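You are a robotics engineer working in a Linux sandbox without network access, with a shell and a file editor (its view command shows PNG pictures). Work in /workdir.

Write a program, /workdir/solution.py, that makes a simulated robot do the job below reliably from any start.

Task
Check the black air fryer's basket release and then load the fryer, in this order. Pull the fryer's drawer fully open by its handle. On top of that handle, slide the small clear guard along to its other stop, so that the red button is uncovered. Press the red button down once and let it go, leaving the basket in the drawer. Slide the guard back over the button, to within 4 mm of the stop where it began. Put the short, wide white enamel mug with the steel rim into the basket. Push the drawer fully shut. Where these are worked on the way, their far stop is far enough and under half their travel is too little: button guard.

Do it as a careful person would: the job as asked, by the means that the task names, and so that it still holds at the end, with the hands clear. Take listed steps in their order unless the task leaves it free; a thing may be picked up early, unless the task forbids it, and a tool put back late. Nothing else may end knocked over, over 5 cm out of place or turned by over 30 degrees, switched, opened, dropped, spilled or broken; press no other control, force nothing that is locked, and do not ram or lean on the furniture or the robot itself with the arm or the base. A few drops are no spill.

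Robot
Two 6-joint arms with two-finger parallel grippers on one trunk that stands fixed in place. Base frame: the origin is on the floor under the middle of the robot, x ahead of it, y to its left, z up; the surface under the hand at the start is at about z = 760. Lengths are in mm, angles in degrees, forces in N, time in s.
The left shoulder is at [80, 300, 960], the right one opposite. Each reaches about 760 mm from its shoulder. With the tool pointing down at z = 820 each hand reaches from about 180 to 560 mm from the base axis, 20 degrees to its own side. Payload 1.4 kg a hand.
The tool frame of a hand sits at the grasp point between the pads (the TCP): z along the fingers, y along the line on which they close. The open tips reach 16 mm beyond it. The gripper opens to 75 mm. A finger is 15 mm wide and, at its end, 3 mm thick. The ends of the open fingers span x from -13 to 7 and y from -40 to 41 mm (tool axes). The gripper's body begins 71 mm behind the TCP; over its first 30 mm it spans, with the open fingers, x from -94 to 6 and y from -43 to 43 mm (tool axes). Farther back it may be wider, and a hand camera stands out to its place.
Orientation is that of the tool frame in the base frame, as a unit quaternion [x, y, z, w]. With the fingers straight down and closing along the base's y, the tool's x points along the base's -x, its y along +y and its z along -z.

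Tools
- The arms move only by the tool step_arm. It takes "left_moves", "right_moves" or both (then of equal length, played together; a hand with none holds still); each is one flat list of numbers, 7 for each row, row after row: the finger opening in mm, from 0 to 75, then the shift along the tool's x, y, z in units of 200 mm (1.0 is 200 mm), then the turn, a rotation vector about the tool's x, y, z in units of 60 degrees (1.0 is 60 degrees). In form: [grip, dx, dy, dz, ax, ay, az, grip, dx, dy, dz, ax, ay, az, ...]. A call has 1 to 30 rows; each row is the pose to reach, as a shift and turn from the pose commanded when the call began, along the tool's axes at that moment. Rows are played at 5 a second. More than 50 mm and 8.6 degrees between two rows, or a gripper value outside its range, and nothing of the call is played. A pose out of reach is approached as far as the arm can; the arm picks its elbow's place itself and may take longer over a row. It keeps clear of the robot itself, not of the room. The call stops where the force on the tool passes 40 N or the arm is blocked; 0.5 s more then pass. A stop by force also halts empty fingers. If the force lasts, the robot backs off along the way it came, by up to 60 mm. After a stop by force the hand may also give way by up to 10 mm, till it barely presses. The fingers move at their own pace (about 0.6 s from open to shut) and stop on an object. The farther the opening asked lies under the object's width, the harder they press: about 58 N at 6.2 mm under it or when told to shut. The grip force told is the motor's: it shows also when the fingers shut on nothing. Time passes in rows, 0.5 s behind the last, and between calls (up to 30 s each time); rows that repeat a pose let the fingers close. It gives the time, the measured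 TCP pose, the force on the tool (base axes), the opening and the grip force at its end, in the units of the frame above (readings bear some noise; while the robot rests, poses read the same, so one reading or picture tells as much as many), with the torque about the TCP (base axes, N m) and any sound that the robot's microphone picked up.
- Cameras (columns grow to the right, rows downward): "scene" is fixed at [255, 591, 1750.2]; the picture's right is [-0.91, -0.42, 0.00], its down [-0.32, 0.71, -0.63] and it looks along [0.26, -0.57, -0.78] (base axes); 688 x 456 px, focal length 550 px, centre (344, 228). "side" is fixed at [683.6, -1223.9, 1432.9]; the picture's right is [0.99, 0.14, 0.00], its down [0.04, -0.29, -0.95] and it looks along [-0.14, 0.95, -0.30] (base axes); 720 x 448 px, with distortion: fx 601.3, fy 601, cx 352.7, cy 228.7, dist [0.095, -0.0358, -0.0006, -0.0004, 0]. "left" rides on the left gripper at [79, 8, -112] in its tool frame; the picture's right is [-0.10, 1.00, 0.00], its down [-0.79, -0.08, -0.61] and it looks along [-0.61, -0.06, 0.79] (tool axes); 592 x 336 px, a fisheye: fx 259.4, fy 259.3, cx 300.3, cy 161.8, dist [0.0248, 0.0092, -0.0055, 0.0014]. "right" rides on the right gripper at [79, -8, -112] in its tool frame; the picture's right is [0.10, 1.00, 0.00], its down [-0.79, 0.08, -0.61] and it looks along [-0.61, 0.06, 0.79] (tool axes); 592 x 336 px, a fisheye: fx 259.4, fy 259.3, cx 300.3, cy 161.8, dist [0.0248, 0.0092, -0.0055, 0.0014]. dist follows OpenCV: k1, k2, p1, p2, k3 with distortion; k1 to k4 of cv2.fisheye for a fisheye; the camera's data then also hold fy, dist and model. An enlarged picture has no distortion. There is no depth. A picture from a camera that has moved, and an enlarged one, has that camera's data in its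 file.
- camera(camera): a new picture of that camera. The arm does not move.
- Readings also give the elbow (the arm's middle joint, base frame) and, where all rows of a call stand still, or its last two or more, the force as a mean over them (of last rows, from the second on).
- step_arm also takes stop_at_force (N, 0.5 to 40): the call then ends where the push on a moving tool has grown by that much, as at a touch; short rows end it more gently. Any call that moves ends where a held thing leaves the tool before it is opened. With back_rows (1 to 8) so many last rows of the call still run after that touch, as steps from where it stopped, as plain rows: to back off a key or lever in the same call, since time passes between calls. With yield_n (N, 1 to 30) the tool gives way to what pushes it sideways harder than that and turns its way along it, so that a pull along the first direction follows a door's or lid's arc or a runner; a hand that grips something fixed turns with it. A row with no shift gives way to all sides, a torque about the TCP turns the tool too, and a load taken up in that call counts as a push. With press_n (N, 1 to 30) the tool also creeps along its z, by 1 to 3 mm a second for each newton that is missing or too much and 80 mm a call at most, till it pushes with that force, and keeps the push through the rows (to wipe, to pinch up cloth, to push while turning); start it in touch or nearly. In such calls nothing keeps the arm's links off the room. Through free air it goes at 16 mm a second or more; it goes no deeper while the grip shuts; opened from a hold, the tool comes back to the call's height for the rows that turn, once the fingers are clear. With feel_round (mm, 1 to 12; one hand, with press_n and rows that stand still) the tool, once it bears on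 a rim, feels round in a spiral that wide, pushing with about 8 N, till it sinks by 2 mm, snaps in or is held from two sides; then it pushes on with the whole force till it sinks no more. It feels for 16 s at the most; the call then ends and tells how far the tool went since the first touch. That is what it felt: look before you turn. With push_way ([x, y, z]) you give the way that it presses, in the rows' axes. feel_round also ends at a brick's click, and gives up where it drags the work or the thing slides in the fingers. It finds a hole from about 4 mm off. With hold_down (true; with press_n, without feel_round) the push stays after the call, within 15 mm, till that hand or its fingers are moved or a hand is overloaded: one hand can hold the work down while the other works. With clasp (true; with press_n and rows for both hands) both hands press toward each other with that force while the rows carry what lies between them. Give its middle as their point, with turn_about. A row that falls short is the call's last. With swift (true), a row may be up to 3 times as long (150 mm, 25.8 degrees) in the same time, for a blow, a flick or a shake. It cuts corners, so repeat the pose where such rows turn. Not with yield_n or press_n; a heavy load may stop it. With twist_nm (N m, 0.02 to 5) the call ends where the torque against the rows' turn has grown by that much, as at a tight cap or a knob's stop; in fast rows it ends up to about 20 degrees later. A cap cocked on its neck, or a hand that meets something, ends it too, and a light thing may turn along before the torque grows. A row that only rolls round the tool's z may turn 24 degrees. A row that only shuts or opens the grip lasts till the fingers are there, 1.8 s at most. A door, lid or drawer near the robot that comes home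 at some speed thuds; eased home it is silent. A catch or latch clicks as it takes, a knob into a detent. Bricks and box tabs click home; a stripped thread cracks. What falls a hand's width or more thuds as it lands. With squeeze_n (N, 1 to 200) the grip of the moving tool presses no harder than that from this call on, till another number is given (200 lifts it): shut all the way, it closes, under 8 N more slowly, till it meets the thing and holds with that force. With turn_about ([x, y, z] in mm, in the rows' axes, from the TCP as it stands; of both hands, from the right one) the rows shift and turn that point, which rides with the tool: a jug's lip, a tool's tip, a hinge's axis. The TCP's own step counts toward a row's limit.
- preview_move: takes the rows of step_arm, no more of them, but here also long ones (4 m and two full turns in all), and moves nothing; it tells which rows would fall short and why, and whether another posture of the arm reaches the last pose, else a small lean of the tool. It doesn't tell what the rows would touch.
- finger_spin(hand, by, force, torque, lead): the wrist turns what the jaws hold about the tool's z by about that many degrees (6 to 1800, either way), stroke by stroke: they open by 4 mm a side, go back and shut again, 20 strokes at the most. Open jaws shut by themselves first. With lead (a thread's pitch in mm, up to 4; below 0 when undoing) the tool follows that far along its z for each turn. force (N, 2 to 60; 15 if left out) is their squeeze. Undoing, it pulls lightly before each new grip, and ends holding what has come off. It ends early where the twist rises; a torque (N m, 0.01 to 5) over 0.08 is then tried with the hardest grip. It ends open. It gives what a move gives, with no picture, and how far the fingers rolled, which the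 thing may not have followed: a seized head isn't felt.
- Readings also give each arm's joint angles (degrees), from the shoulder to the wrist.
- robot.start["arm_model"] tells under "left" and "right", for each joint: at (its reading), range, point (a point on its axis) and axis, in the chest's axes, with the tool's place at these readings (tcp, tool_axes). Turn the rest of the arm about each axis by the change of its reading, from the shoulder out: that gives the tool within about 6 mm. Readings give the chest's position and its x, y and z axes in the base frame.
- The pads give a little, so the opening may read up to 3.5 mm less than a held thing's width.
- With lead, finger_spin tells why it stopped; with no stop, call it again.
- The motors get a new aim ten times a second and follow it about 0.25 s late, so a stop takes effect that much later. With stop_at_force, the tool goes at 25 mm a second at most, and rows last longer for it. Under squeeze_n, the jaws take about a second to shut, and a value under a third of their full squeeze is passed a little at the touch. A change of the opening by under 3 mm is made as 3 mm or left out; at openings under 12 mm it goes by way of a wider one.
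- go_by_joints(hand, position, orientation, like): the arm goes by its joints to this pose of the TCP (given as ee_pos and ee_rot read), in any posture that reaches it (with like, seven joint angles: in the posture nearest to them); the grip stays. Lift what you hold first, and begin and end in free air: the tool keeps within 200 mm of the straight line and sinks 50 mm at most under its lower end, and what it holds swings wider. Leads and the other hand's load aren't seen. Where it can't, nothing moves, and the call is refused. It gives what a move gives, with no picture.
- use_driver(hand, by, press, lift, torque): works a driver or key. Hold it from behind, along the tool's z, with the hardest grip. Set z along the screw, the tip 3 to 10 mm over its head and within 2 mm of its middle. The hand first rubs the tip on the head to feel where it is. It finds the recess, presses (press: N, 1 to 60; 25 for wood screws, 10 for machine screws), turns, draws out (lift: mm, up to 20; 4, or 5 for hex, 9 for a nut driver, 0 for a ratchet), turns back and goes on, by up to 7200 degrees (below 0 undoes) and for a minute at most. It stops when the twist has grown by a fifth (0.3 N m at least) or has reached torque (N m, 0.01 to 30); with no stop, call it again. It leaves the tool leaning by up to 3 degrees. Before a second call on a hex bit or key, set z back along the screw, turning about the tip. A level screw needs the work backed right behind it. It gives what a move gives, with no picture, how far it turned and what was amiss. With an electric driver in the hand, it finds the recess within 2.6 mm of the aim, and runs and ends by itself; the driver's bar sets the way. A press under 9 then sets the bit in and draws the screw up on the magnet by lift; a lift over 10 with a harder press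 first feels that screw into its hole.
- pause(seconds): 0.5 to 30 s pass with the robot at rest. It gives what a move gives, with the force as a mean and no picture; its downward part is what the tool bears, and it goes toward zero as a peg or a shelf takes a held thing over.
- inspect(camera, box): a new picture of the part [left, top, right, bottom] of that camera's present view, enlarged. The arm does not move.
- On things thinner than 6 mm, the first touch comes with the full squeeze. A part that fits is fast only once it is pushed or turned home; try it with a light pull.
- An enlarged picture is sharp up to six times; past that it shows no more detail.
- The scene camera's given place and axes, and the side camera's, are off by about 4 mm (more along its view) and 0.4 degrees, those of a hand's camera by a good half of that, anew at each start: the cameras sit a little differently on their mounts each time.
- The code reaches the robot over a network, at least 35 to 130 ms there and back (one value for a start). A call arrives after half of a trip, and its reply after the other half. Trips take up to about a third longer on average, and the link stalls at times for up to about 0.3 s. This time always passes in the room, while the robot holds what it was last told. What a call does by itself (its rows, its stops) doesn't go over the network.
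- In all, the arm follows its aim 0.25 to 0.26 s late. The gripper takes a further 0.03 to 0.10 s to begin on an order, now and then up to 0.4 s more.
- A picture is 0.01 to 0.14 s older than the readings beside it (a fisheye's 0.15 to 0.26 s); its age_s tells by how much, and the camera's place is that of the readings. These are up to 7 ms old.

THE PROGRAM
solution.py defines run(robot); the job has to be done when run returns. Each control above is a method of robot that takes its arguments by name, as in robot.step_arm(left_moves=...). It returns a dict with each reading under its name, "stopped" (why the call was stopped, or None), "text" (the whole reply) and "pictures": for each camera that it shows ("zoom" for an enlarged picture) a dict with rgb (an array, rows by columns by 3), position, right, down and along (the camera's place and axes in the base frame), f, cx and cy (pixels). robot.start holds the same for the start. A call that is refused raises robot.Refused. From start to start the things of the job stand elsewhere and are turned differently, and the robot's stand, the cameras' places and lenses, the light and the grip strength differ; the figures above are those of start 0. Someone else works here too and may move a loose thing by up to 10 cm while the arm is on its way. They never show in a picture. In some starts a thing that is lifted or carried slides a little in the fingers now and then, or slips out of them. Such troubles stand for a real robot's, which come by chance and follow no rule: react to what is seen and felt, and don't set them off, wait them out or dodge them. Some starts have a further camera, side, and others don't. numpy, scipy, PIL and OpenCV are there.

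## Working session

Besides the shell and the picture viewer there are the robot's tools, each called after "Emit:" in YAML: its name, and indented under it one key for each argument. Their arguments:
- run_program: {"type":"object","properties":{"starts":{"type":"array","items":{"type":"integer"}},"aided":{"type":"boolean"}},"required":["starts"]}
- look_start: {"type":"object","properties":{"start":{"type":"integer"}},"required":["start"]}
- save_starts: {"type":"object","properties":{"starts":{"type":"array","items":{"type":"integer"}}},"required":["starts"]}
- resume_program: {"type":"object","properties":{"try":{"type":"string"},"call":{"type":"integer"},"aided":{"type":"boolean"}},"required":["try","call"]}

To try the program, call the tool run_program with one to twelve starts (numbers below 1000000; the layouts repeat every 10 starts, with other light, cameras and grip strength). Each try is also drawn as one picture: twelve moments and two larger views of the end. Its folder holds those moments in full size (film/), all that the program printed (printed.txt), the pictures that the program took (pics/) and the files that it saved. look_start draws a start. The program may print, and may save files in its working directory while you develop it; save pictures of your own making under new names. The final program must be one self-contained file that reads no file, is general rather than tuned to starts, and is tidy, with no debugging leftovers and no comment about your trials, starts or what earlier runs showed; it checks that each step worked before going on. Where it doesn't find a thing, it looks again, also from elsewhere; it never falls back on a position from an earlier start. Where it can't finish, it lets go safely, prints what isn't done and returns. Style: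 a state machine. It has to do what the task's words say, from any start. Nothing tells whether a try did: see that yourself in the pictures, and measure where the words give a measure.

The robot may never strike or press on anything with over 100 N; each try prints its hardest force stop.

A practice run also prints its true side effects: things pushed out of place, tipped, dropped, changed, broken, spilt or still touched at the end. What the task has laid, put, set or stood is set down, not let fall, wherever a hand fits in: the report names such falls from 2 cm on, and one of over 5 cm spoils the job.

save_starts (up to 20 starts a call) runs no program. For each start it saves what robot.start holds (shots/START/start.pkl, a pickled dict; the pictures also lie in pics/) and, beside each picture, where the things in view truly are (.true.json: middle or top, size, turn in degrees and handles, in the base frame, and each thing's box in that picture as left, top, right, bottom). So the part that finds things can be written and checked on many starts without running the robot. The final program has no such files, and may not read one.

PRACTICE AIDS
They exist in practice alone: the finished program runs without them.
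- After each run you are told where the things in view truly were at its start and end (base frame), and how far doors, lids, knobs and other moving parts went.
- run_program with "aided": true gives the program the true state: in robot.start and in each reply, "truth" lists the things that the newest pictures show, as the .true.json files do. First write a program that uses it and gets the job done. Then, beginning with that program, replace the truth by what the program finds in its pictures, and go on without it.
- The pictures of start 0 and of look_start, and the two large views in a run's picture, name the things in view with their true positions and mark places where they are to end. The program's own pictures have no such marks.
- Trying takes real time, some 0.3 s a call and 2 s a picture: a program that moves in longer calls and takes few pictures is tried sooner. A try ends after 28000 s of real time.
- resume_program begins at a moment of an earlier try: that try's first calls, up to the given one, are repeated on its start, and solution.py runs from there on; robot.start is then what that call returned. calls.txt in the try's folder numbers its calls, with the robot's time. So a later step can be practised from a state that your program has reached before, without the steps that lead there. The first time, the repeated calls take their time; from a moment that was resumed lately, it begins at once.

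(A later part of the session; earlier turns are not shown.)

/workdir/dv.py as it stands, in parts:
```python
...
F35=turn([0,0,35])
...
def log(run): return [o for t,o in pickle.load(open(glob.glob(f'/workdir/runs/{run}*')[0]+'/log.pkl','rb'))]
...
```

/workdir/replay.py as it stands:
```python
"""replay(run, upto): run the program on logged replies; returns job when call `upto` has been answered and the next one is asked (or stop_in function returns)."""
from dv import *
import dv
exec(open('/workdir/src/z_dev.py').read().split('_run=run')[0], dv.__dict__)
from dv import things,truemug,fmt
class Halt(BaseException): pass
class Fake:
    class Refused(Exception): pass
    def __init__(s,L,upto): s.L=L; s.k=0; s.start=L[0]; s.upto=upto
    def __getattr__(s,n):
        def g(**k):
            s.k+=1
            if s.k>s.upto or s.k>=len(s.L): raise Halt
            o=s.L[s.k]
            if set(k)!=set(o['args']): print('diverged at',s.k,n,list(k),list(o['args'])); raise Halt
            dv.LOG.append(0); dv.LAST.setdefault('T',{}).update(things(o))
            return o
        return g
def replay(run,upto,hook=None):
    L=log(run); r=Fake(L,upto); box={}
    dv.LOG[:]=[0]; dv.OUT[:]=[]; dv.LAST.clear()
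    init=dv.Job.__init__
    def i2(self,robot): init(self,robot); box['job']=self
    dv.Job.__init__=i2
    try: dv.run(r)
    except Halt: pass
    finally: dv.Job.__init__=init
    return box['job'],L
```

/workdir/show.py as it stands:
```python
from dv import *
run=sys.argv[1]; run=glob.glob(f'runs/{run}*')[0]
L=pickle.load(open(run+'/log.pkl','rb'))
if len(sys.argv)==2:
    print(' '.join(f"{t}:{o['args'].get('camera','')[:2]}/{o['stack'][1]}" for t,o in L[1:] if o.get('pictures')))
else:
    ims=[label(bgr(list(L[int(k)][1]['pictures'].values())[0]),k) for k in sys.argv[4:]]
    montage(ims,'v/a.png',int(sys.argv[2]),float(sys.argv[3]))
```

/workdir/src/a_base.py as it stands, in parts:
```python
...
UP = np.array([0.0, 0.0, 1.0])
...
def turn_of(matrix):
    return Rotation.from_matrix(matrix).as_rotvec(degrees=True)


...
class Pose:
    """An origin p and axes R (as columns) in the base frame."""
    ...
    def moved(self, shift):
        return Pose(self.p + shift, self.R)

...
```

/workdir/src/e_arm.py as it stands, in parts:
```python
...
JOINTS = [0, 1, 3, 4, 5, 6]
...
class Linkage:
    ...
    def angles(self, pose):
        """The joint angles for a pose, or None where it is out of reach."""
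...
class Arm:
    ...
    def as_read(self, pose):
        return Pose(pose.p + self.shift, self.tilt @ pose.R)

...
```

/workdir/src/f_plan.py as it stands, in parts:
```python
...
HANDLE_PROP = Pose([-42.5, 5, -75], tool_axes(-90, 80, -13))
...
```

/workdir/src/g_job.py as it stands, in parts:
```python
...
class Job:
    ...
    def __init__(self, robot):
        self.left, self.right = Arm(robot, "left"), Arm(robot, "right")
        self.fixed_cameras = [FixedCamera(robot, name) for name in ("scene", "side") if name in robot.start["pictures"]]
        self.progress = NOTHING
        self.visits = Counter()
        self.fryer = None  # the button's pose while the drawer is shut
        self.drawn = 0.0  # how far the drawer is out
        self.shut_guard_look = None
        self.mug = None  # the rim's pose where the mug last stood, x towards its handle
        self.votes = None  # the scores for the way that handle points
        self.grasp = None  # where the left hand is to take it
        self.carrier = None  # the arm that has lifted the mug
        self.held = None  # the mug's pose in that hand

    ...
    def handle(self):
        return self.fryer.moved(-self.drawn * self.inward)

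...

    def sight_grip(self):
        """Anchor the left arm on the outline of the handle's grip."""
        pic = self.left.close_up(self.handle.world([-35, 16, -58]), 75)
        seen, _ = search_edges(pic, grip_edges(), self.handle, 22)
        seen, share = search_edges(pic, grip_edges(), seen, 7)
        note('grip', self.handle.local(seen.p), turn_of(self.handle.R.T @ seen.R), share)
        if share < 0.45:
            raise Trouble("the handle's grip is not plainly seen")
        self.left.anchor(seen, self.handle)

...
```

Emit:
run_program:
  starts: [113,118,119,122,131]
  aided: true

```text
start 113: the program ran to its end; ended at 221 s after 160 calls; force stops 0; side effects: none; picture: runs/017_start113/film.png
truly, at the start (base frame, mm): air fryer drawer middle [646.0, 165.0, 864.0], slid to 0.0 (shut 0.0, open 235.0); button guard middle [578.0, 118.0, 956.0], slid to 0.0 (shut 0.0, open 22.0); basket release button middle [579.0, 119.0, 950.0], slid to -0.0 (shut 0.0, open 5.0); enamel mug middle [331.0, -221.0, 799.0], turned 35.0 degrees; butcher paper sheet middle [540.0, -366.0, 760.0], its own corners [[522.0, -217.0, 760.0], [420.0, -456.0, 761.0], [559.0, -515.0, 761.0], [660.0, -276.0, 760.0]], 100% lying open; tape dispenser middle [584.0, 438.0, 801.0], turned 43.0 degrees; tape drum middle [597.0, 450.0, 825.0], turned to -0.0 degrees (shut 0.0, open 360.0); narrow heat tape roll middle [595.0, 453.0, 824.0], turned 43.0 degrees; tumbler lid middle [542.0, -62.0, 768.0], turned -70.0 degrees; seam tape middle [675.0, -185.0, 806.0], turned -55.0 degrees; air fryer timer dial middle [633.0, 156.0, 1045.0], turned to 0.0 degrees (shut 0.0, open 300.0); steel tumbler middle [689.0, -131.0, 802.0], turned -63.0 degrees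; air fryer middle [713.0, 212.0, 912.0], turned -145.0 degrees; tumbler transfer paper middle [695.0, -133.0, 806.0], its own corners [[634.0, -183.0, 838.0], [650.0, -201.0, 806.0], [781.0, -128.0, 812.0], [763.0, -106.0, 839.0]], 30% lying open; green silicone wrap hook bar middle [725.0, -266.0, 764.0], turned 95.0 degrees; air fryer temperature dial middle [677.0, 185.0, 1066.0], turned to 0.0 degrees (shut 0.0, open 240.0)
truly, at the end (base frame, mm): air fryer drawer middle [454.0, 31.0, 864.0], slid to 235.0 (shut 0.0, open 235.0); button guard middle [367.0, -30.0, 956.0], slid to 21.9 (shut 0.0, open 22.0); basket release button middle [387.0, -16.0, 950.0], slid to -0.0 (shut 0.0, open 5.0); enamel mug middle [331.0, -221.0, 799.0], turned 35.0 degrees; air fryer basket top [517.0, 75.0, 807.0], turned -145.0 degrees; air fryer timer dial middle [633.0, 156.0, 1045.0], turned to 0.0 degrees (shut 0.0, open 300.0); tape drum middle [597.0, 450.0, 825.0], turned to -0.0 degrees (shut 0.0, open 360.0); narrow heat tape roll middle [595.0, 453.0, 824.0], turned 43.0 degrees; basket catch middle [427.0, 12.0, 941.0], slid to -0.0 (shut 0.0, open 12.0); tape dispenser middle [584.0, 438.0, 801.0], turned 43.0 degrees; fryer basket middle [517.0, 75.0, 866.0], turned -145.0 degrees; air fryer temperature dial middle [677.0, 186.0, 1066.0], turned to 0.0 degrees (shut 0.0, open 240.0); oven glove middle [292.0, 621.0, 774.0], turned -86.0 degrees; butcher paper sheet middle [540.0, -366.0, 760.0], its own corners [[522.0, -217.0, 760.0], [420.0, -456.0, 761.0], [559.0, -515.0, 761.0], [660.0, -276.0, 760.0]], 100% lying open; air fryer middle [713.0, 212.0, 912.0], turned -145.0 degrees; trivet middle [580.0, -620.0, 769.0], turned -85.0 degrees
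truly, parts that move: air fryer drawer slides from 0 (shut) to 235 (open) mm: 0 at the start, 0 to 235 on the way, 235 at the end; button guard slides from 0 (shut) to 22 (open) mm: 0 at the start, 0 to 22 on the way, 21.9 at the end; basket release button slides from 0 (shut) to 5 (open) mm: -0 at the start, -0 to -0 on the way, -0 at the end; tape drum turns from 0 (shut) to 360 (open) degrees: -0 at the start, -0 to -0 on the way, -0 at the end; air fryer timer dial turns from 0 (shut) to 300 (open) degrees: 0 at the start, 0 to 0 on the way, 0 at the end; air fryer temperature dial turns from 0 (shut) to 240 (open) degrees: 0 at the start, 0 to 0 on the way, 0 at the end; green silicone wrap hasp turns from 0 (shut) to -80 (open) degrees: 128 at the start, 128 to 128 on the way, 128 at the end; basket catch slides from 0 (shut) to 12 (open) mm: -0 at the start, -0 to -0 on the way, -0 at the end
hold_handle: the left arm cannot reach
hold_handle: the left arm cannot reach
hold_handle: the left arm cannot reach
hold_handle: the left arm cannot reach
hold_handle: the left arm cannot reach
Not done: press the red button; slide the guard back; put the mug into the basket; push the drawer shut

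start 118: the program ran to its end; ended at 402 s after 354 calls; force stops 0; side effects: none; picture: runs/017_start118/film.png
truly, at the start (base frame, mm): air fryer drawer middle [646.0, 165.0, 864.0], slid to 0.0 (shut 0.0, open 235.0); button guard middle [578.0, 118.0, 956.0], slid to 0.0 (shut 0.0, open 22.0); basket release button middle [579.0, 119.0, 950.0], slid to -0.0 (shut 0.0, open 5.0); enamel mug middle [243.0, -164.0, 799.0], turned 146.0 degrees; butcher paper sheet middle [540.0, -366.0, 760.0], its own corners [[522.0, -217.0, 760.0], [420.0, -456.0, 761.0], [559.0, -515.0, 761.0], [660.0, -276.0, 760.0]], 100% lying open; tape dispenser middle [584.0, 438.0, 801.0], turned 43.0 degrees; tape drum middle [597.0, 450.0, 825.0], turned to -0.0 degrees (shut 0.0, open 360.0); narrow heat tape roll middle [595.0, 453.0, 824.0], turned 43.0 degrees; tumbler lid middle [542.0, -62.0, 768.0], turned -70.0 degrees; air fryer timer dial middle [633.0, 156.0, 1045.0], turned to 0.0 degrees (shut 0.0, open 300.0); fryer basket middle [710.0, 210.0, 866.0], turned -145.0 degrees; steel tumbler middle [689.0, -131.0, 802.0], turned -63.0 degrees; air fryer middle [713.0, 212.0, 912.0], turned -145.0 degrees; tumbler transfer paper middle [695.0, -133.0, 806.0], its own corners [[634.0, -183.0, 838.0], [650.0, -201.0, 806.0], [781.0, -128.0, 812.0], [763.0, -106.0, 839.0]], 30% lying open; green silicone wrap hook bar middle [725.0, -266.0, 764.0], turned 95.0 degrees; air fryer temperature dial middle [677.0, 185.0, 1066.0], turned to 0.0 degrees (shut 0.0, open 240.0)
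truly, at the end (base frame, mm): air fryer drawer middle [646.0, 165.0, 864.0], slid to 0.0 (shut 0.0, open 235.0); button guard middle [577.0, 118.0, 956.0], slid to 0.0 (shut 0.0, open 22.0); basket release button middle [578.0, 119.0, 950.0], slid to -0.0 (shut 0.0, open 5.0); enamel mug middle [709.0, 226.0, 847.0], turned 166.0 degrees; air fryer basket top [710.0, 210.0, 807.0], turned -145.0 degrees; air fryer timer dial middle [633.0, 156.0, 1045.0], turned to 0.0 degrees (shut 0.0, open 300.0); tape drum middle [597.0, 450.0, 825.0], turned to -0.0 degrees (shut 0.0, open 360.0); narrow heat tape roll middle [595.0, 453.0, 824.0], turned 43.0 degrees; basket catch middle [619.0, 147.0, 941.0], slid to -0.0 (shut 0.0, open 12.0); tape dispenser middle [584.0, 438.0, 801.0], turned 43.0 degrees; air fryer temperature dial middle [677.0, 185.0, 1066.0], turned to 0.0 degrees (shut 0.0, open 240.0); oven glove middle [292.0, 621.0, 774.0], turned -86.0 degrees; butcher paper sheet middle [540.0, -366.0, 760.0], its own corners [[522.0, -217.0, 760.0], [420.0, -456.0, 761.0], [559.0, -515.0, 761.0], [660.0, -276.0, 760.0]], 100% lying open; air fryer middle [712.0, 211.0, 912.0], turned -145.0 degrees; trivet middle [580.0, -620.0, 769.0], turned -85.0 degrees; fryer basket middle [710.0, 210.0, 866.0], turned -145.0 degrees
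truly, parts that move: air fryer drawer slides from 0 (shut) to 235 (open) mm: 0 at the start, 0 to 235 on the way, 0 at the end; button guard slides from 0 (shut) to 22 (open) mm: 0 at the start, 0 to 22 on the way, 0 at the end; basket release button slides from 0 (shut) to 5 (open) mm: -0 at the start, -0 to 5 on the way, -0 at the end; tape drum turns from 0 (shut) to 360 (open) degrees: -0 at the start, -0 to -0 on the way, -0 at the end; air fryer timer dial turns from 0 (shut) to 300 (open) degrees: 0 at the start, 0 to 0 on the way, 0 at the end; air fryer temperature dial turns from 0 (shut) to 240 (open) degrees: 0 at the start, 0 to 0 on the way, 0 at the end; green silicone wrap hasp turns from 0 (shut) to -80 (open) degrees: 128 at the start, 128 to 128 on the way, 128 at the end; basket catch slides from 0 (shut) to 12 (open) mm: -0 at the start, -0 to 12.5 on the way, -0 at the end

start 119: the program ran to its end; ended at 358 s after 314 calls; force stops 0; side effects: none; picture: runs/017_start119/film.png
truly, at the start (base frame, mm): air fryer drawer middle [696.0, 215.0, 864.0], slid to 0.0 (shut 0.0, open 235.0); button guard middle [628.0, 168.0, 956.0], slid to 0.0 (shut 0.0, open 22.0); basket release button middle [629.0, 169.0, 950.0], slid to -0.0 (shut 0.0, open 5.0); enamel mug middle [392.0, -163.0, 799.0], turned -159.0 degrees; butcher paper sheet middle [590.0, -316.0, 760.0], its own corners [[572.0, -167.0, 760.0], [470.0, -406.0, 761.0], [609.0, -465.0, 761.0], [710.0, -226.0, 760.0]], 100% lying open; tape dispenser middle [634.0, 488.0, 801.0], turned 43.0 degrees; tape drum middle [647.0, 500.0, 825.0], turned to -0.0 degrees (shut 0.0, open 360.0); narrow heat tape roll middle [645.0, 503.0, 824.0], turned 43.0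 degrees; air fryer timer dial middle [683.0, 206.0, 1045.0], turned to 0.0 degrees (shut 0.0, open 300.0); tumbler lid middle [592.0, -12.0, 768.0], turned -70.0 degrees; seam tape middle [725.0, -135.0, 806.0], turned -55.0 degrees; trivet middle [630.0, -570.0, 769.0], turned -85.0 degrees; air fryer middle [763.0, 262.0, 912.0], turned -145.0 degrees; air fryer temperature dial middle [727.0, 235.0, 1066.0], turned to 0.0 degrees (shut 0.0, open 240.0); oven glove middle [342.0, 671.0, 774.0], turned -86.0 degrees; steel tumbler middle [739.0, -81.0, 802.0], turned -63.0 degrees
truly, at the end (base frame, mm): air fryer drawer middle [696.0, 215.0, 864.0], slid to 0.0 (shut 0.0, open 235.0); button guard middle [628.0, 168.0, 956.0], slid to 0.0 (shut 0.0, open 22.0); basket release button middle [629.0, 168.0, 950.0], slid to -0.0 (shut 0.0, open 5.0); enamel mug middle [744.0, 261.0, 847.0], turned -164.0 degrees; air fryer basket top [760.0, 260.0, 807.0], turned -145.0 degrees; air fryer timer dial middle [683.0, 206.0, 1045.0], turned to 0.0 degrees (shut 0.0, open 300.0); basket catch middle [670.0, 197.0, 941.0], slid to -0.0 (shut 0.0, open 12.0); air fryer temperature dial middle [727.0, 235.0, 1066.0], turned to 0.0 degrees (shut 0.0, open 240.0); tape drum middle [647.0, 500.0, 825.0], turned to -0.0 degrees (shut 0.0, open 360.0); narrow heat tape roll middle [645.0, 503.0, 824.0], turned 43.0 degrees; tape dispenser middle [634.0, 488.0, 801.0], turned 43.0 degrees; oven glove middle [342.0, 671.0, 774.0], turned -86.0 degrees
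truly, parts that move: air fryer drawer slides from 0 (shut) to 235 (open) mm: 0 at the start, 0 to 235 on the way, 0 at the end; button guard slides from 0 (shut) to 22 (open) mm: 0 at the start, 0 to 22 on the way, 0 at the end; basket release button slides from 0 (shut) to 5 (open) mm: -0 at the start, -0 to 5 on the way, -0 at the end; tape drum turns from 0 (shut) to 360 (open) degrees: -0 at the start, -0 to -0 on the way, -0 at the end; air fryer timer dial turns from 0 (shut) to 300 (open) degrees: 0 at the start, 0 to 0 on the way, 0 at the end; air fryer temperature dial turns from 0 (shut) to 240 (open) degrees: 0 at the start, 0 to 0 on the way, 0 at the end; green silicone wrap hasp turns from 0 (shut) to -80 (open) degrees: 128 at the start, 128 to 128 on the way, 128 at the end; basket catch slides from 0 (shut) to 12 (open) mm: -0 at the start, -0 to 12.5 on the way, -0 at the end

start 122: the program ran to its end; ended at 343 s after 284 calls; force stops 0; side effects: none; picture: runs/017_start122/film.png
truly, at the start (base frame, mm): air fryer drawer middle [696.0, 215.0, 864.0], slid to 0.0 (shut 0.0, open 235.0); button guard middle [628.0, 168.0, 956.0], slid to 0.0 (shut 0.0, open 22.0); basket release button middle [629.0, 169.0, 950.0], slid to -0.0 (shut 0.0, open 5.0); enamel mug middle [281.0, -230.0, 799.0], turned -98.0 degrees; butcher paper sheet middle [590.0, -316.0, 760.0], its own corners [[572.0, -167.0, 760.0], [470.0, -406.0, 761.0], [609.0, -465.0, 761.0], [710.0, -226.0, 760.0]], 100% lying open; tape dispenser middle [634.0, 488.0, 801.0], turned 43.0 degrees; tape drum middle [647.0, 500.0, 825.0], turned to -0.0 degrees (shut 0.0, open 360.0); narrow heat tape roll middle [645.0, 503.0, 824.0], turned 43.0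 degrees; air fryer timer dial middle [683.0, 206.0, 1045.0], turned to 0.0 degrees (shut 0.0, open 300.0); tumbler lid middle [592.0, -12.0, 768.0], turned -70.0 degrees; trivet middle [630.0, -570.0, 769.0], turned -85.0 degrees; seam tape middle [725.0, -135.0, 806.0], turned -55.0 degrees; air fryer middle [763.0, 262.0, 912.0], turned -145.0 degrees; air fryer temperature dial middle [727.0, 235.0, 1066.0], turned to 0.0 degrees (shut 0.0, open 240.0); oven glove middle [342.0, 671.0, 774.0], turned -86.0 degrees; steel tumbler middle [739.0, -81.0, 802.0], turned -63.0 degrees
truly, at the end (base frame, mm): air fryer drawer middle [696.0, 215.0, 864.0], slid to 0.0 (shut 0.0, open 235.0); button guard middle [628.0, 168.0, 956.0], slid to 0.0 (shut 0.0, open 22.0); basket release button middle [629.0, 169.0, 950.0], slid to -0.0 (shut 0.0, open 5.0); enamel mug middle [725.0, 257.0, 847.0], turned -87.0 degrees; air fryer timer dial middle [683.0, 206.0, 1045.0], turned to 0.0 degrees (shut 0.0, open 300.0); basket catch middle [669.0, 197.0, 941.0], slid to -0.0 (shut 0.0, open 12.0); air fryer temperature dial middle [727.0, 235.0, 1066.0], turned to 0.0 degrees (shut 0.0, open 240.0); tape drum middle [647.0, 500.0, 825.0], turned to -0.0 degrees (shut 0.0, open 360.0); narrow heat tape roll middle [645.0, 503.0, 824.0], turned 43.0 degrees; tape dispenser middle [634.0, 488.0, 801.0], turned 43.0 degrees; oven glove middle [342.0, 671.0, 774.0], turned -86.0 degrees
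truly, parts that move: air fryer drawer slides from 0 (shut) to 235 (open) mm: 0 at the start, 0 to 235 on the way, 0 at the end; button guard slides from 0 (shut) to 22 (open) mm: 0 at the start, 0 to 22 on the way, 0 at the end; basket release button slides from 0 (shut) to 5 (open) mm: -0 at the start, -0 to 5 on the way, -0 at the end; tape drum turns from 0 (shut) to 360 (open) degrees: -0 at the start, -0 to -0 on the way, -0 at the end; air fryer timer dial turns from 0 (shut) to 300 (open) degrees: 0 at the start, 0 to 0 on the way, 0 at the end; air fryer temperature dial turns from 0 (shut) to 240 (open) degrees: 0 at the start, 0 to 0 on the way, 0 at the end; green silicone wrap hasp turns from 0 (shut) to -80 (open) degrees: 128 at the start, 128 to 128 on the way, 128 at the end; basket catch slides from 0 (shut) to 12 (open) mm: -0 at the start, -0 to 12.5 on the way, -0 at the end

start 131: the program ran to its end; ended at 637 s after 492 calls; force stops 0; side effects: none; picture: runs/017_start131/film.png
truly, at the start (base frame, mm): air fryer drawer middle [696.0, 165.0, 864.0], slid to 0.0 (shut 0.0, open 235.0); button guard middle [628.0, 118.0, 956.0], slid to 0.0 (shut 0.0, open 22.0); basket release button middle [629.0, 119.0, 950.0], slid to -0.0 (shut 0.0, open 5.0); enamel mug middle [459.0, -97.0, 799.0], turned 42.0 degrees; butcher paper sheet middle [590.0, -366.0, 760.0], its own corners [[572.0, -217.0, 760.0], [470.0, -456.0, 761.0], [609.0, -515.0, 761.0], [710.0, -276.0, 760.0]], 100% lying open; tape dispenser middle [634.0, 438.0, 801.0], turned 43.0 degrees; narrow heat tape roll middle [645.0, 453.0, 824.0], turned 43.0 degrees; tape drum middle [647.0, 450.0, 825.0], turned to -0.0 degrees (shut 0.0, open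 360.0); tumbler lid middle [592.0, -62.0, 768.0], turned -70.0 degrees; oven glove middle [342.0, 621.0, 774.0], turned -86.0 degrees; seam tape middle [725.0, -185.0, 806.0], turned -55.0 degrees; air fryer timer dial middle [683.0, 156.0, 1045.0], turned to 0.0 degrees (shut 0.0, open 300.0); steel tumbler middle [739.0, -131.0, 802.0], turned -63.0 degrees; fryer basket middle [760.0, 210.0, 866.0], turned -145.0 degrees; air fryer middle [763.0, 212.0, 912.0], turned -145.0 degrees; tumbler transfer paper middle [745.0, -133.0, 806.0], its own corners [[684.0, -183.0, 838.0], [700.0, -201.0, 806.0], [831.0, -128.0, 812.0], [813.0, -106.0, 839.0]], 30% lying open
truly, at the end (base frame, mm): air fryer drawer middle [573.0, 79.0, 864.0], slid to 150.6 (shut 0.0, open 235.0); button guard middle [505.0, 31.0, 956.0], slid to 0.0 (shut 0.0, open 22.0); basket release button middle [506.0, 32.0, 950.0], slid to -0.0 (shut 0.0, open 5.0); enamel mug middle [308.0, -91.0, 799.0], turned 35.0 degrees; basket catch middle [546.0, 60.0, 941.0], slid to -0.0 (shut 0.0, open 12.0); oven glove middle [342.0, 621.0, 774.0], turned -86.0 degrees; narrow heat tape roll middle [645.0, 453.0, 824.0], turned 43.0 degrees; tape drum middle [647.0, 450.0, 825.0], turned to -0.0 degrees (shut 0.0, open 360.0); air fryer timer dial middle [683.0, 156.0, 1045.0], turned to 0.0 degrees (shut 0.0, open 300.0); tape dispenser middle [634.0, 438.0, 801.0], turned 43.0 degrees; fryer basket middle [637.0, 123.0, 866.0], turned -145.0 degrees; air fryer temperature dial middle [727.0, 185.0, 1066.0], turned to 0.0 degrees (shut 0.0, open 240.0)
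truly, parts that move: air fryer drawer slides from 0 (shut) to 235 (open) mm: 0 at the start, 0 to 235 on the way, 150.6 at the end; button guard slides from 0 (shut) to 22 (open) mm: 0 at the start, 0 to 22 on the way, 0 at the end; basket release button slides from 0 (shut) to 5 (open) mm: -0 at the start, -0 to 5 on the way, -0 at the end; tape drum turns from 0 (shut) to 360 (open) degrees: -0 at the start, -0 to -0 on the way, -0 at the end; air fryer timer dial turns from 0 (shut) to 300 (open) degrees: 0 at the start, 0 to 0 on the way, 0 at the end; air fryer temperature dial turns from 0 (shut) to 240 (open) degrees: 0 at the start, 0 to 0 on the way, 0 at the end; green silicone wrap hasp turns from 0 (shut) to -80 (open) degrees: 128 at the start, 128 to 128 on the way, 128 at the end; basket catch slides from 0 (shut) to 12 (open) mm: -0 at the start, -0 to 12.5 on the way, -0 at the end
load_mug: the basket's rim is not plainly seen
shut_drawer: the handle's top is not plainly seen
shut_drawer: the handle's top is not plainly seen
shut_drawer: the handle's top is not plainly seen
shut_drawer: the handle's top is not plainly seen
shut_drawer: the handle's top is not plainly seen
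Not done: push the drawer shut
```

```bash
cd /workdir; sed -n '/== hold_handle/,$p' runs/017_start113/out.txt | head -24 | cut -c1-170; echo; sed -n '/== free_handle/,$p' runs/017_start131/out.txt | grep -v foot | head -50 | sed 's/\.0\([],]\)/\1/g' | cut -c1-190
```

```text
 83 == hold_handle
 88 button left [ -8.5   5.5 -18.9]
 90 grip [15.3  7.1 -8.4] [-2.5 10.6 -5. ] 0.80
 90 TROUBLE the left arm cannot reach
 90 == recover
 99 == hold_handle
103 button left [ -7.9   5.6 -18.9]
105 grip [14.8  7.1 -7.9] [-2.5 10.6 -5.1] 0.78
105 TROUBLE the left arm cannot reach
105 == recover
113 == hold_handle
117 button left [ -8.7   5.4 -18.9]
119 grip [13.6  0.1 -7. ] [-1.9  7.9 -3.8] 0.76
119 TROUBLE the left arm cannot reach
119 == recover
127 == hold_handle
131 button left [ -7.7   5.8 -19.6]
133 grip [12.3  0.8 -4.5] [-1.8  8.  -3.8] 0.82
133 TROUBLE the left arm cannot reach
133 == recover
141 == hold_handle
145 button left [ -8.6   5.6 -19.4]
147 grip [13.3  1.9 -2.9] [-1.8  7.9 -3.8] 0.81
147 TROUBLE the left arm cannot reach

205 == free_handle
212 == find_mug || 231.5 0.0 -0.0 [440, -15, 950] [[356, -130, 799], 0]
218 guess 0.71 [ 352.1 -133.9  836.5] (0.69 [ 352.1 -133.9  836.5])
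218 votes 40.00 16.57 True
219 == take_mug
225 rim left 0.62 [-7.9 15.2 -3.9] [ 1.   1.9 -0. ] 0.95
225 votes 45.00 19.78 45.00 11.81
228 == move_mug
230 move [ 346.8 -120.1  836.5] [ 341.4 -159.   824.5] [301.4 -99.  824.5] -7.91
235 rim right 0.60 [ -8.3 -11.8   1.3] [ 2.3 -1.9  0. ] 0.92
235 votes 45.00 19.55 45.00 9.67
240 rim right 0.58 [ 2.5 -1.3 -2.1] [-0.3 -0.  -0. ] 0.72
240 votes 45.00 15.77 325.00 8.18
243 mug grip 4.00 || 231.5 0.0 -0.0 [440, -15, 950] [[353, -129, 801], 2]
244 held [ 1.7 -2.3 -2.6] [-1.4 -1.9 -0. ] 0.50 4.00 [-5.9 39.3 -7.8]
244 height -2.10
247 held [ 0.3 -0.4 -0.2] [ 0.2 -0.6 -0. ] 0.48 4.00 [-6.3 39.3 -7.4] || 231.5 0.0 -0.0 [440, -15, 950] [[350, -132, 814], 2]
250 held [-1.7  2.3  1.5] [2.4 0.5 0. ] 0.46 4.00 [-4.  39.2 -9.7] || 231.5 0.0 -0.0 [440, -15, 950] [[322, -56, 811], 1]
257 == find_mug || 231.5 0.0 -0.0 [440, -15, 950] [[325, -53, 799], 0]
263 guess 0.63 [320.6 -55.9 836.5] (0.65 [320.6 -55.9 836.5])
263 votes 45.00 14.05 False
264 guess 1.00 [320.6 -55.9 836.5] (0.78 [314.6 -57.4 836.5])
264 votes 45.00 30.98 True
265 == move_mug
268 move [320.6 -55.9 836.5] [285.5 -38.1 824.5] [265.5 -58.1 824.5] 63.13
273 rim right 0.66 [-14.6  -3.7   3.4] [ 2.9 -0.1 -0. ] 0.89
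273 votes 45.00 20.43 50.00 5.15
278 rim right 0.70 [-0.3  1.3 -3.9] [ 1.1 -0.3  0. ] 0.82
278 votes 45.00 11.82 70.00 2.71
281 mug grip 4.60 || 231.5 0.0 -0.0 [440, -15, 950] [[324, -56, 800], 1]
282 held [ 2.   0.7 -2.9] [-0.6 -0.   0. ] 0.64 4.60 [ -3.4 -39.3  -8.7]
282 height -2.50
285 held [ 0.2  0.1 -0.2] [-0.1 -0.2 -0. ] 0.61 4.60 [ -3.6 -39.3  -8.4] || 231.5 0.0 -0.0 [440, -15, 950] [[322, -56, 814], 2]
289 held [-0.4 -0.2  0.6] [0.1 0.2 0. ] 0.62 4.60 [ -3.2 -39.3  -9.1] || 231.5 0.0 -0.0 [440, -15, 950] [[319, -65, 815], 2]
296 == find_mug || 231.5 0.0 -0.0 [440, -15, 950] [[323, -63, 799], 0]
302 guess 0.63 [317.6 -66.4 836.5] (0.60 [317.6 -64.9 836.5])
302 votes 40.00 17.78 True
303 == move_mug
305 move [317.6 -64.9 836.5] [280.1 -53.  824.5] [260.1 -73.  824.5] 72.38
310 rim right 0.68 [-13.5  -4.4   3.6] [ 3.2 -0.3  0. ] 0.85
310 votes 45.00 14.93 45.00 6.84
315 rim right 0.72 [ 0.4  0.9 -3.5] [ 0.8  0.6 -0. ] 0.89
315 votes 45.00 12.27 45.00 4.81
319 mug grip 4.60 || 231.5 0.0 -0.0 [440, -15, 950] [[321, -66, 800], 1]
320 held [-0.2 -0.1 -3. ] [-0.4 -0.9  0. ] 0.67 4.60 [ -1.1 -39.3  -9. ]
320 height -3.01
323 held [ 0.2  0.1 -0.1] [-0.2 -0.1 -0. ] 0.68 4.60 [ -1.3 -39.3  -8.8] || 231.5 0.0 -0.0 [440, -15, 950] [[320, -68, 814], 1]
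329 held [-0.4 -0.2  0. ] [-0.2  0.1  0. ] 0.67 4.60 [ -0.9 -39.3  -8.9] || 231.5 0.0 -0.0 [440, -15, 950] [[313, -78, 811], 1]
335 == find_mug || 231.5 0.0 -0.0 [440, -15, 950] [[315, -76, 799], 0]
341 guess 0.56 [310.1 -78.4 836.5] (0.55 [310.1 -78.4 836.5])
```

```bash
cd /workdir && sed -n '/^341 guess/,$p' runs/017_start131/out.txt | grep -v 'foot\|votes' | head -36 | sed 's/\.0\([],]\)/\1/g' | cut -c1-170; head -22 runs/017_start131/out.txt | grep 'lens\|fryer\|move\|guess' | cut -c1-120; python3 show.py 017_start131 | tr ' ' '\n' | grep 'basket' | tr '\n' ' '; head -4 runs/017_start113/out.txt | cut -c1-60; python3 show.py 017_start113 3 0.9 87 89 118
```

```text
341 guess 0.56 [310.1 -78.4 836.5] (0.55 [310.1 -78.4 836.5])
342 == move_mug
344 move [310.1 -78.4 836.5] [275.5 -59.7 824.5] [255.5 -79.7 824.5] 61.54
349 rim right 0.65 [-14.7  -4.    2.3] [ 3.6 -0.3 -0. ] 0.97
354 rim right 0.70 [-0.7  1.9 -2.1] [-0.2 -0.3 -0. ] 0.89
357 mug grip 4.00 || 231.5 0.0 -0.0 [440, -15, 950] [[313, -82, 801], 3]
358 held [-0.3 -0.1 -0.2] [-1.6 -0.7 -0. ] 0.50 4.00 [ -3.7 -39.3 -11.2]
358 height -0.66
361 held [ 0.7  0.3 -0.1] [-0.6 -1.5  0. ] 0.53 3.80 [ -4.4 -39.2 -10.8] || 231.5 0.0 -0.0 [440, -15, 950] [[311, -84, 816], 4]
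365 held [-0.9 -0.4 -0. ] [-0.9  0.6 -0. ] 0.53 3.80 [ -3.4 -39.2 -11.1] || 231.5 0.0 -0.0 [440, -15, 950] [[308, -95, 817], 3]
371 == find_mug || 231.5 0.0 -0.0 [440, -15, 950] [[311, -94, 799], 0]
377 guess 0.51 [305.6 -94.9 836.5] (0.51 [305.6 -94.9 836.5])
378 == take_mug
384 rim left 0.63 [-7.5 15.4 -4.6] [ 1.4  1.5 -0. ] 0.90
384 take [300.3 -81.6 836.5] [ 276.2 -112.6  824.5] -37.81
389 rim left 0.49 [ 1.  -0.7 -1.1] [ 0.3  0.3 -0. ] 0.72
393 mug grip 4.20 || 231.5 0.0 -0.0 [440, -15, 950] [[311, -91, 801], 2]
394 held [ 0.5 -1.7 -1.2] [-0.3 -1.4 -0. ] 0.49 4.20 [-5.7 39.3 -9.4]
394 height -0.83
395 == load_mug || 231.5 0.0 -0.0 [440, -15, 950] [[308, -84, 804], 3]
396 held [ 0.4 -1.4 -0. ] [ 0.3 -0.9  0. ] 0.49 4.20 [-7.  39.2 -8.8] || 231.5 0.0 -0.0 [440, -15, 950] [[308, -84, 805], 3]
398 held [-0.  -0.1 -0.4] [ 0.5 -0.3  0. ] 0.52 4.20 [-7.  39.2 -8.5] || 231.5 0.0 -0.0 [440, -15, 950] [[305, -85, 986], 3]
398 way 15.65 [531.2  65.7 875.9] -64.10 [163.    4.  -70.5]
400 held [-1.   3.4  0.7] [ 0.3  0.8 -0. ] 0.51 4.20 [ -3.9  39.2 -10.4] || 150.6 0.0 -0.0 [506, 32, 950] [[548, 131, 1030], 20]
401 basket [  8.2 -26.9  -9.7] [0.2 0.7 0. ] 0.14
401 TROUBLE the basket's rim is not plainly seen
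401 == recover
401 == put_back
403 held [ 0.8 -2.6 -0.4] [-0.7 -1.1 -0. ] 0.51 4.20 [-6.2 39.2 -9. ] || 150.6 0.0 -0.0 [506, 32, 950] [[307, -91, 818], 2]
408 == recover || 150.6 0.0 -0.0 [506, 32, 950] [[308, -91, 799], 0]
417 == check_basket
420 pale 4508.00
422 == shut_drawer
426 button right [11.3  0.1 26.2]
427 sight [ 34.1  -1.6 -11.6] [ 0.4  0.9 -1. ] 0.37
427 TROUBLE the handle's top is not plainly seen
  2 lens left [-2.6 -1.1  3.7] || 0.0 0.0 -0.0 [629.0, 119.0, 950.0] [[459.0, -97.0, 799.0], 0]
  4 lens right [ 4.4  3.  -1.2]
  8 fryer [636.5 120.9 955. ] 35.19
 12 guess 0.68 [454.1 -99.4 836.5] (0.70 [454.1 -99.4 836.5])
 13 == move_mug
 15 move [454.1 -99.4 836.5] [ 471.9 -134.4  824.5] [ 351.9 -174.4  824.5] 26.97
400:le/sight_basket 419:le/check_basket   1 == survey
  2 lens left [-3.8 -1.1  1.6] || 0.0 0.0 -0.0 [579.0, 119.0
  4 lens right [-3.  -0.3  4.3]
  8 fryer [565.  120.8 955. ] 35.40
```

View /workdir/v/a.png

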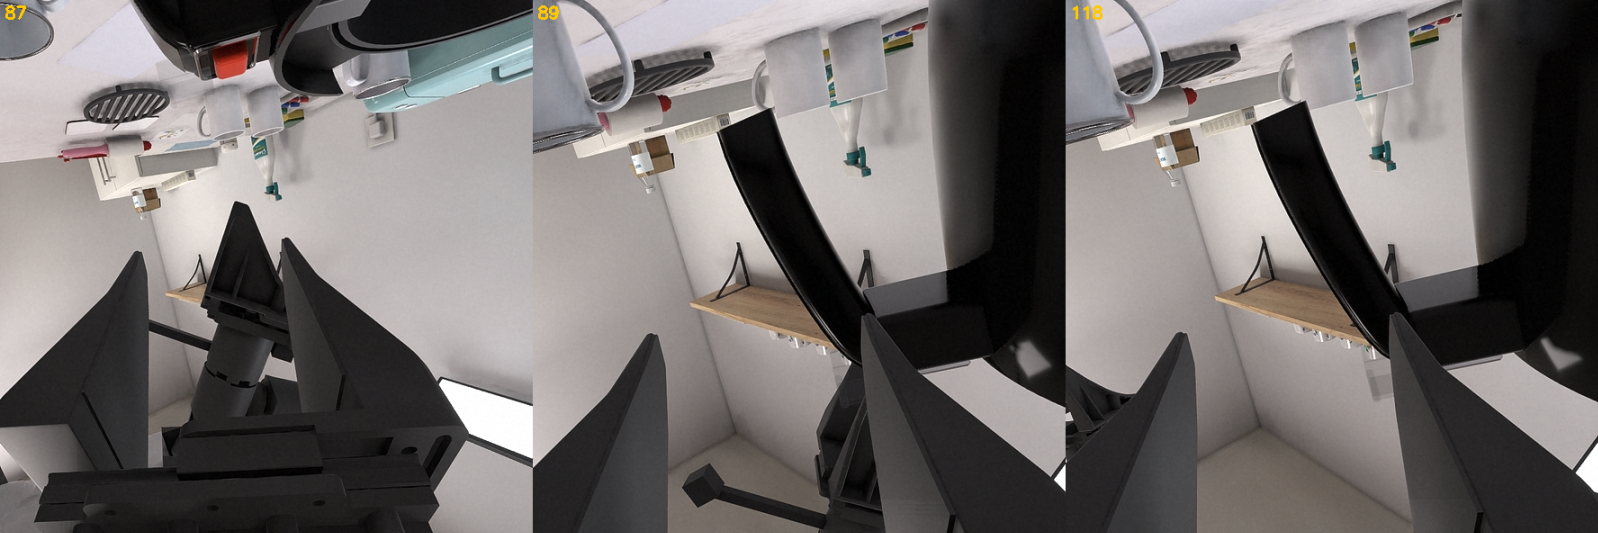

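```bash
cd /workdir && cat > t_x.py <<'E'
from replay import *
ims=[]
for run in ['017_start113','015_start1','015_start6','016_start100','016_start102','016_start105','016_start107','017_start118','017_start119','017_start122','017_start131']:
    L=log(run); k=[k for k,o in enumerate(L) if k and o.get('pictures') and 'sight_grip' in o['stack']][0]
    print(run,[l.split('||')[0] for l in open('runs/'+run+'/out.txt') if ' grip [' in l or 'button left' in l][:2], np.round(L[k-1]['left_joint angles']).astype(int)[JOINTS])
job,L=replay('017_start113',89); left=job.left; lk=left.linkage
print(lk.low,lk.high,left.shift,turn_of(left.tilt))
lk.low-=30; lk.high+=30
prop=job.handle@HANDLE_PROP
for p in (prop.moved(45*job.handle.R[:,1]),prop):
    print(lk.angles(left.as_read(p)), lk.angles(p))
for x,y in ((579,69),(579,119),(629,69),(629,169)):
    h=Pose([x,y,955],F35).moved(-235*F35[:,0]); print(x,y,lk.angles((h@HANDLE_PROP).moved(45*F35[:,1]+10*UP)),lk.angles((h@HANDLE_PROP).moved(10*UP)))
E
python3 t_x.py
```

```text
017_start113 [' 88 button left [ -8.5   5.5 -18.9]\n', ' 90 grip [15.3  7.1 -8.4] [-2.5 10.6 -5. ] 0.80\n'] [ 47   4 164 -68  82  -2]
015_start1 ['148 button left [  0.2   9.2 -29.9]\n', '150 grip [10.7 -9.2 -8.3] [-1.1  5.3 -2.5] 0.87\n'] [ 37  13 157 -70  74  -3]
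015_start6 ['101 button left [-12.1  -2.5   8.9]\n', '103 grip [-1.9  7.1  0.2] [0. 0. 0.] 0.75\n'] [ 48  -4 160 -56  83  -2]
016_start100 ['100 button left [-7.3 -2.2  7.5]\n', '102 grip [-2.  -2.  -3.3] [0. 0. 0.] 0.86\n'] [ 45  10 145 -55  79  -2]
016_start102 [' 96 button left [-7.6 -2.6  9.5]\n', ' 98 grip [-4.6  4.2 -4.5] [ 0.5 -2.6  1.3] 0.79\n'] [ 28  -3 159 -55  63  -6]
016_start105 ['126 button left [ -2.8   2.8 -12. ]\n', '128 grip [ 3.6 -1.2 -3.8] [-0.5  2.7 -1.3] 0.83\n'] [ 52   8 156 -64  87  -1]
016_start107 ['137 button left [ -7.4   3.5 -14.2]\n', '139 grip [ 7.9  6.3 -5.5] [-1.   5.3 -2.6] 0.81\n'] [ 36  10 155 -64  71  -4]
017_start118 [' 92 button left [-10.1  -3.5  13.2]\n', ' 94 grip [-6.4 -9.3 -1.9] [ 0.5 -2.7  1.2] 0.88\n'] [ 46  -9 163 -54  81  -2]
017_start119 ['106 button left [-6.   2.1 -9.2]\n', '108 grip [ 3.1 14.6 -2.2] [-0.5  2.6 -1.3] 0.79\n'] [ 29   4 159 -62  65  -5]
017_start122 [' 95 button left [-11.3  -2.8   9.8]\n', ' 97 grip [-4.1  5.9 -1.4] [ 0.5 -2.7  1.3] 0.82\n'] [ 29  -4 159 -54  65  -5]
017_start131 ['126 button left [  2.    9.8 -28.6]\n', '128 grip [ 10.2 -10.1 -11.6] [-1.3  5.3 -2.4] 0.74\n'] [ 36  13 158 -70  72  -4]
hold_handle: the left arm cannot reach
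[-144.  -84.   27.  -84.    6. -114.] [169. 114. 171.  84. 174. 114.] [-4.64 17.08 -8.24] [-8.17  7.22 -5.01]
[ 34.33  28.07 160.98 -91.3   63.36  20.08] [ 42.76  19.92 159.26 -78.97  78.34  10.92]
[ 37.5   30.37 150.99 -83.83  66.51  20.55] [ 44.58  24.46 148.8  -73.13  80.13  11.25]
579 69 [ 49.91  20.57 150.85 -71.38  84.99  12.12] [ 50.61  26.08 139.93 -66.    85.68  12.24]
579 119 [ 42.37  16.13 159.33 -75.22  77.56  10.78] [ 44.32  21.49 148.94 -70.26  79.48  11.13]
629 69 [ 42.96  24.74 142.48 -67.01  78.14  10.88] [ 44.45  30.35 131.36 -61.56  79.61  11.15]
629 169 [ 26.51  17.27 156.19 -72.12  61.98   7.62] [ 30.63  22.38 146.63 -68.06  66.02   8.51]
```

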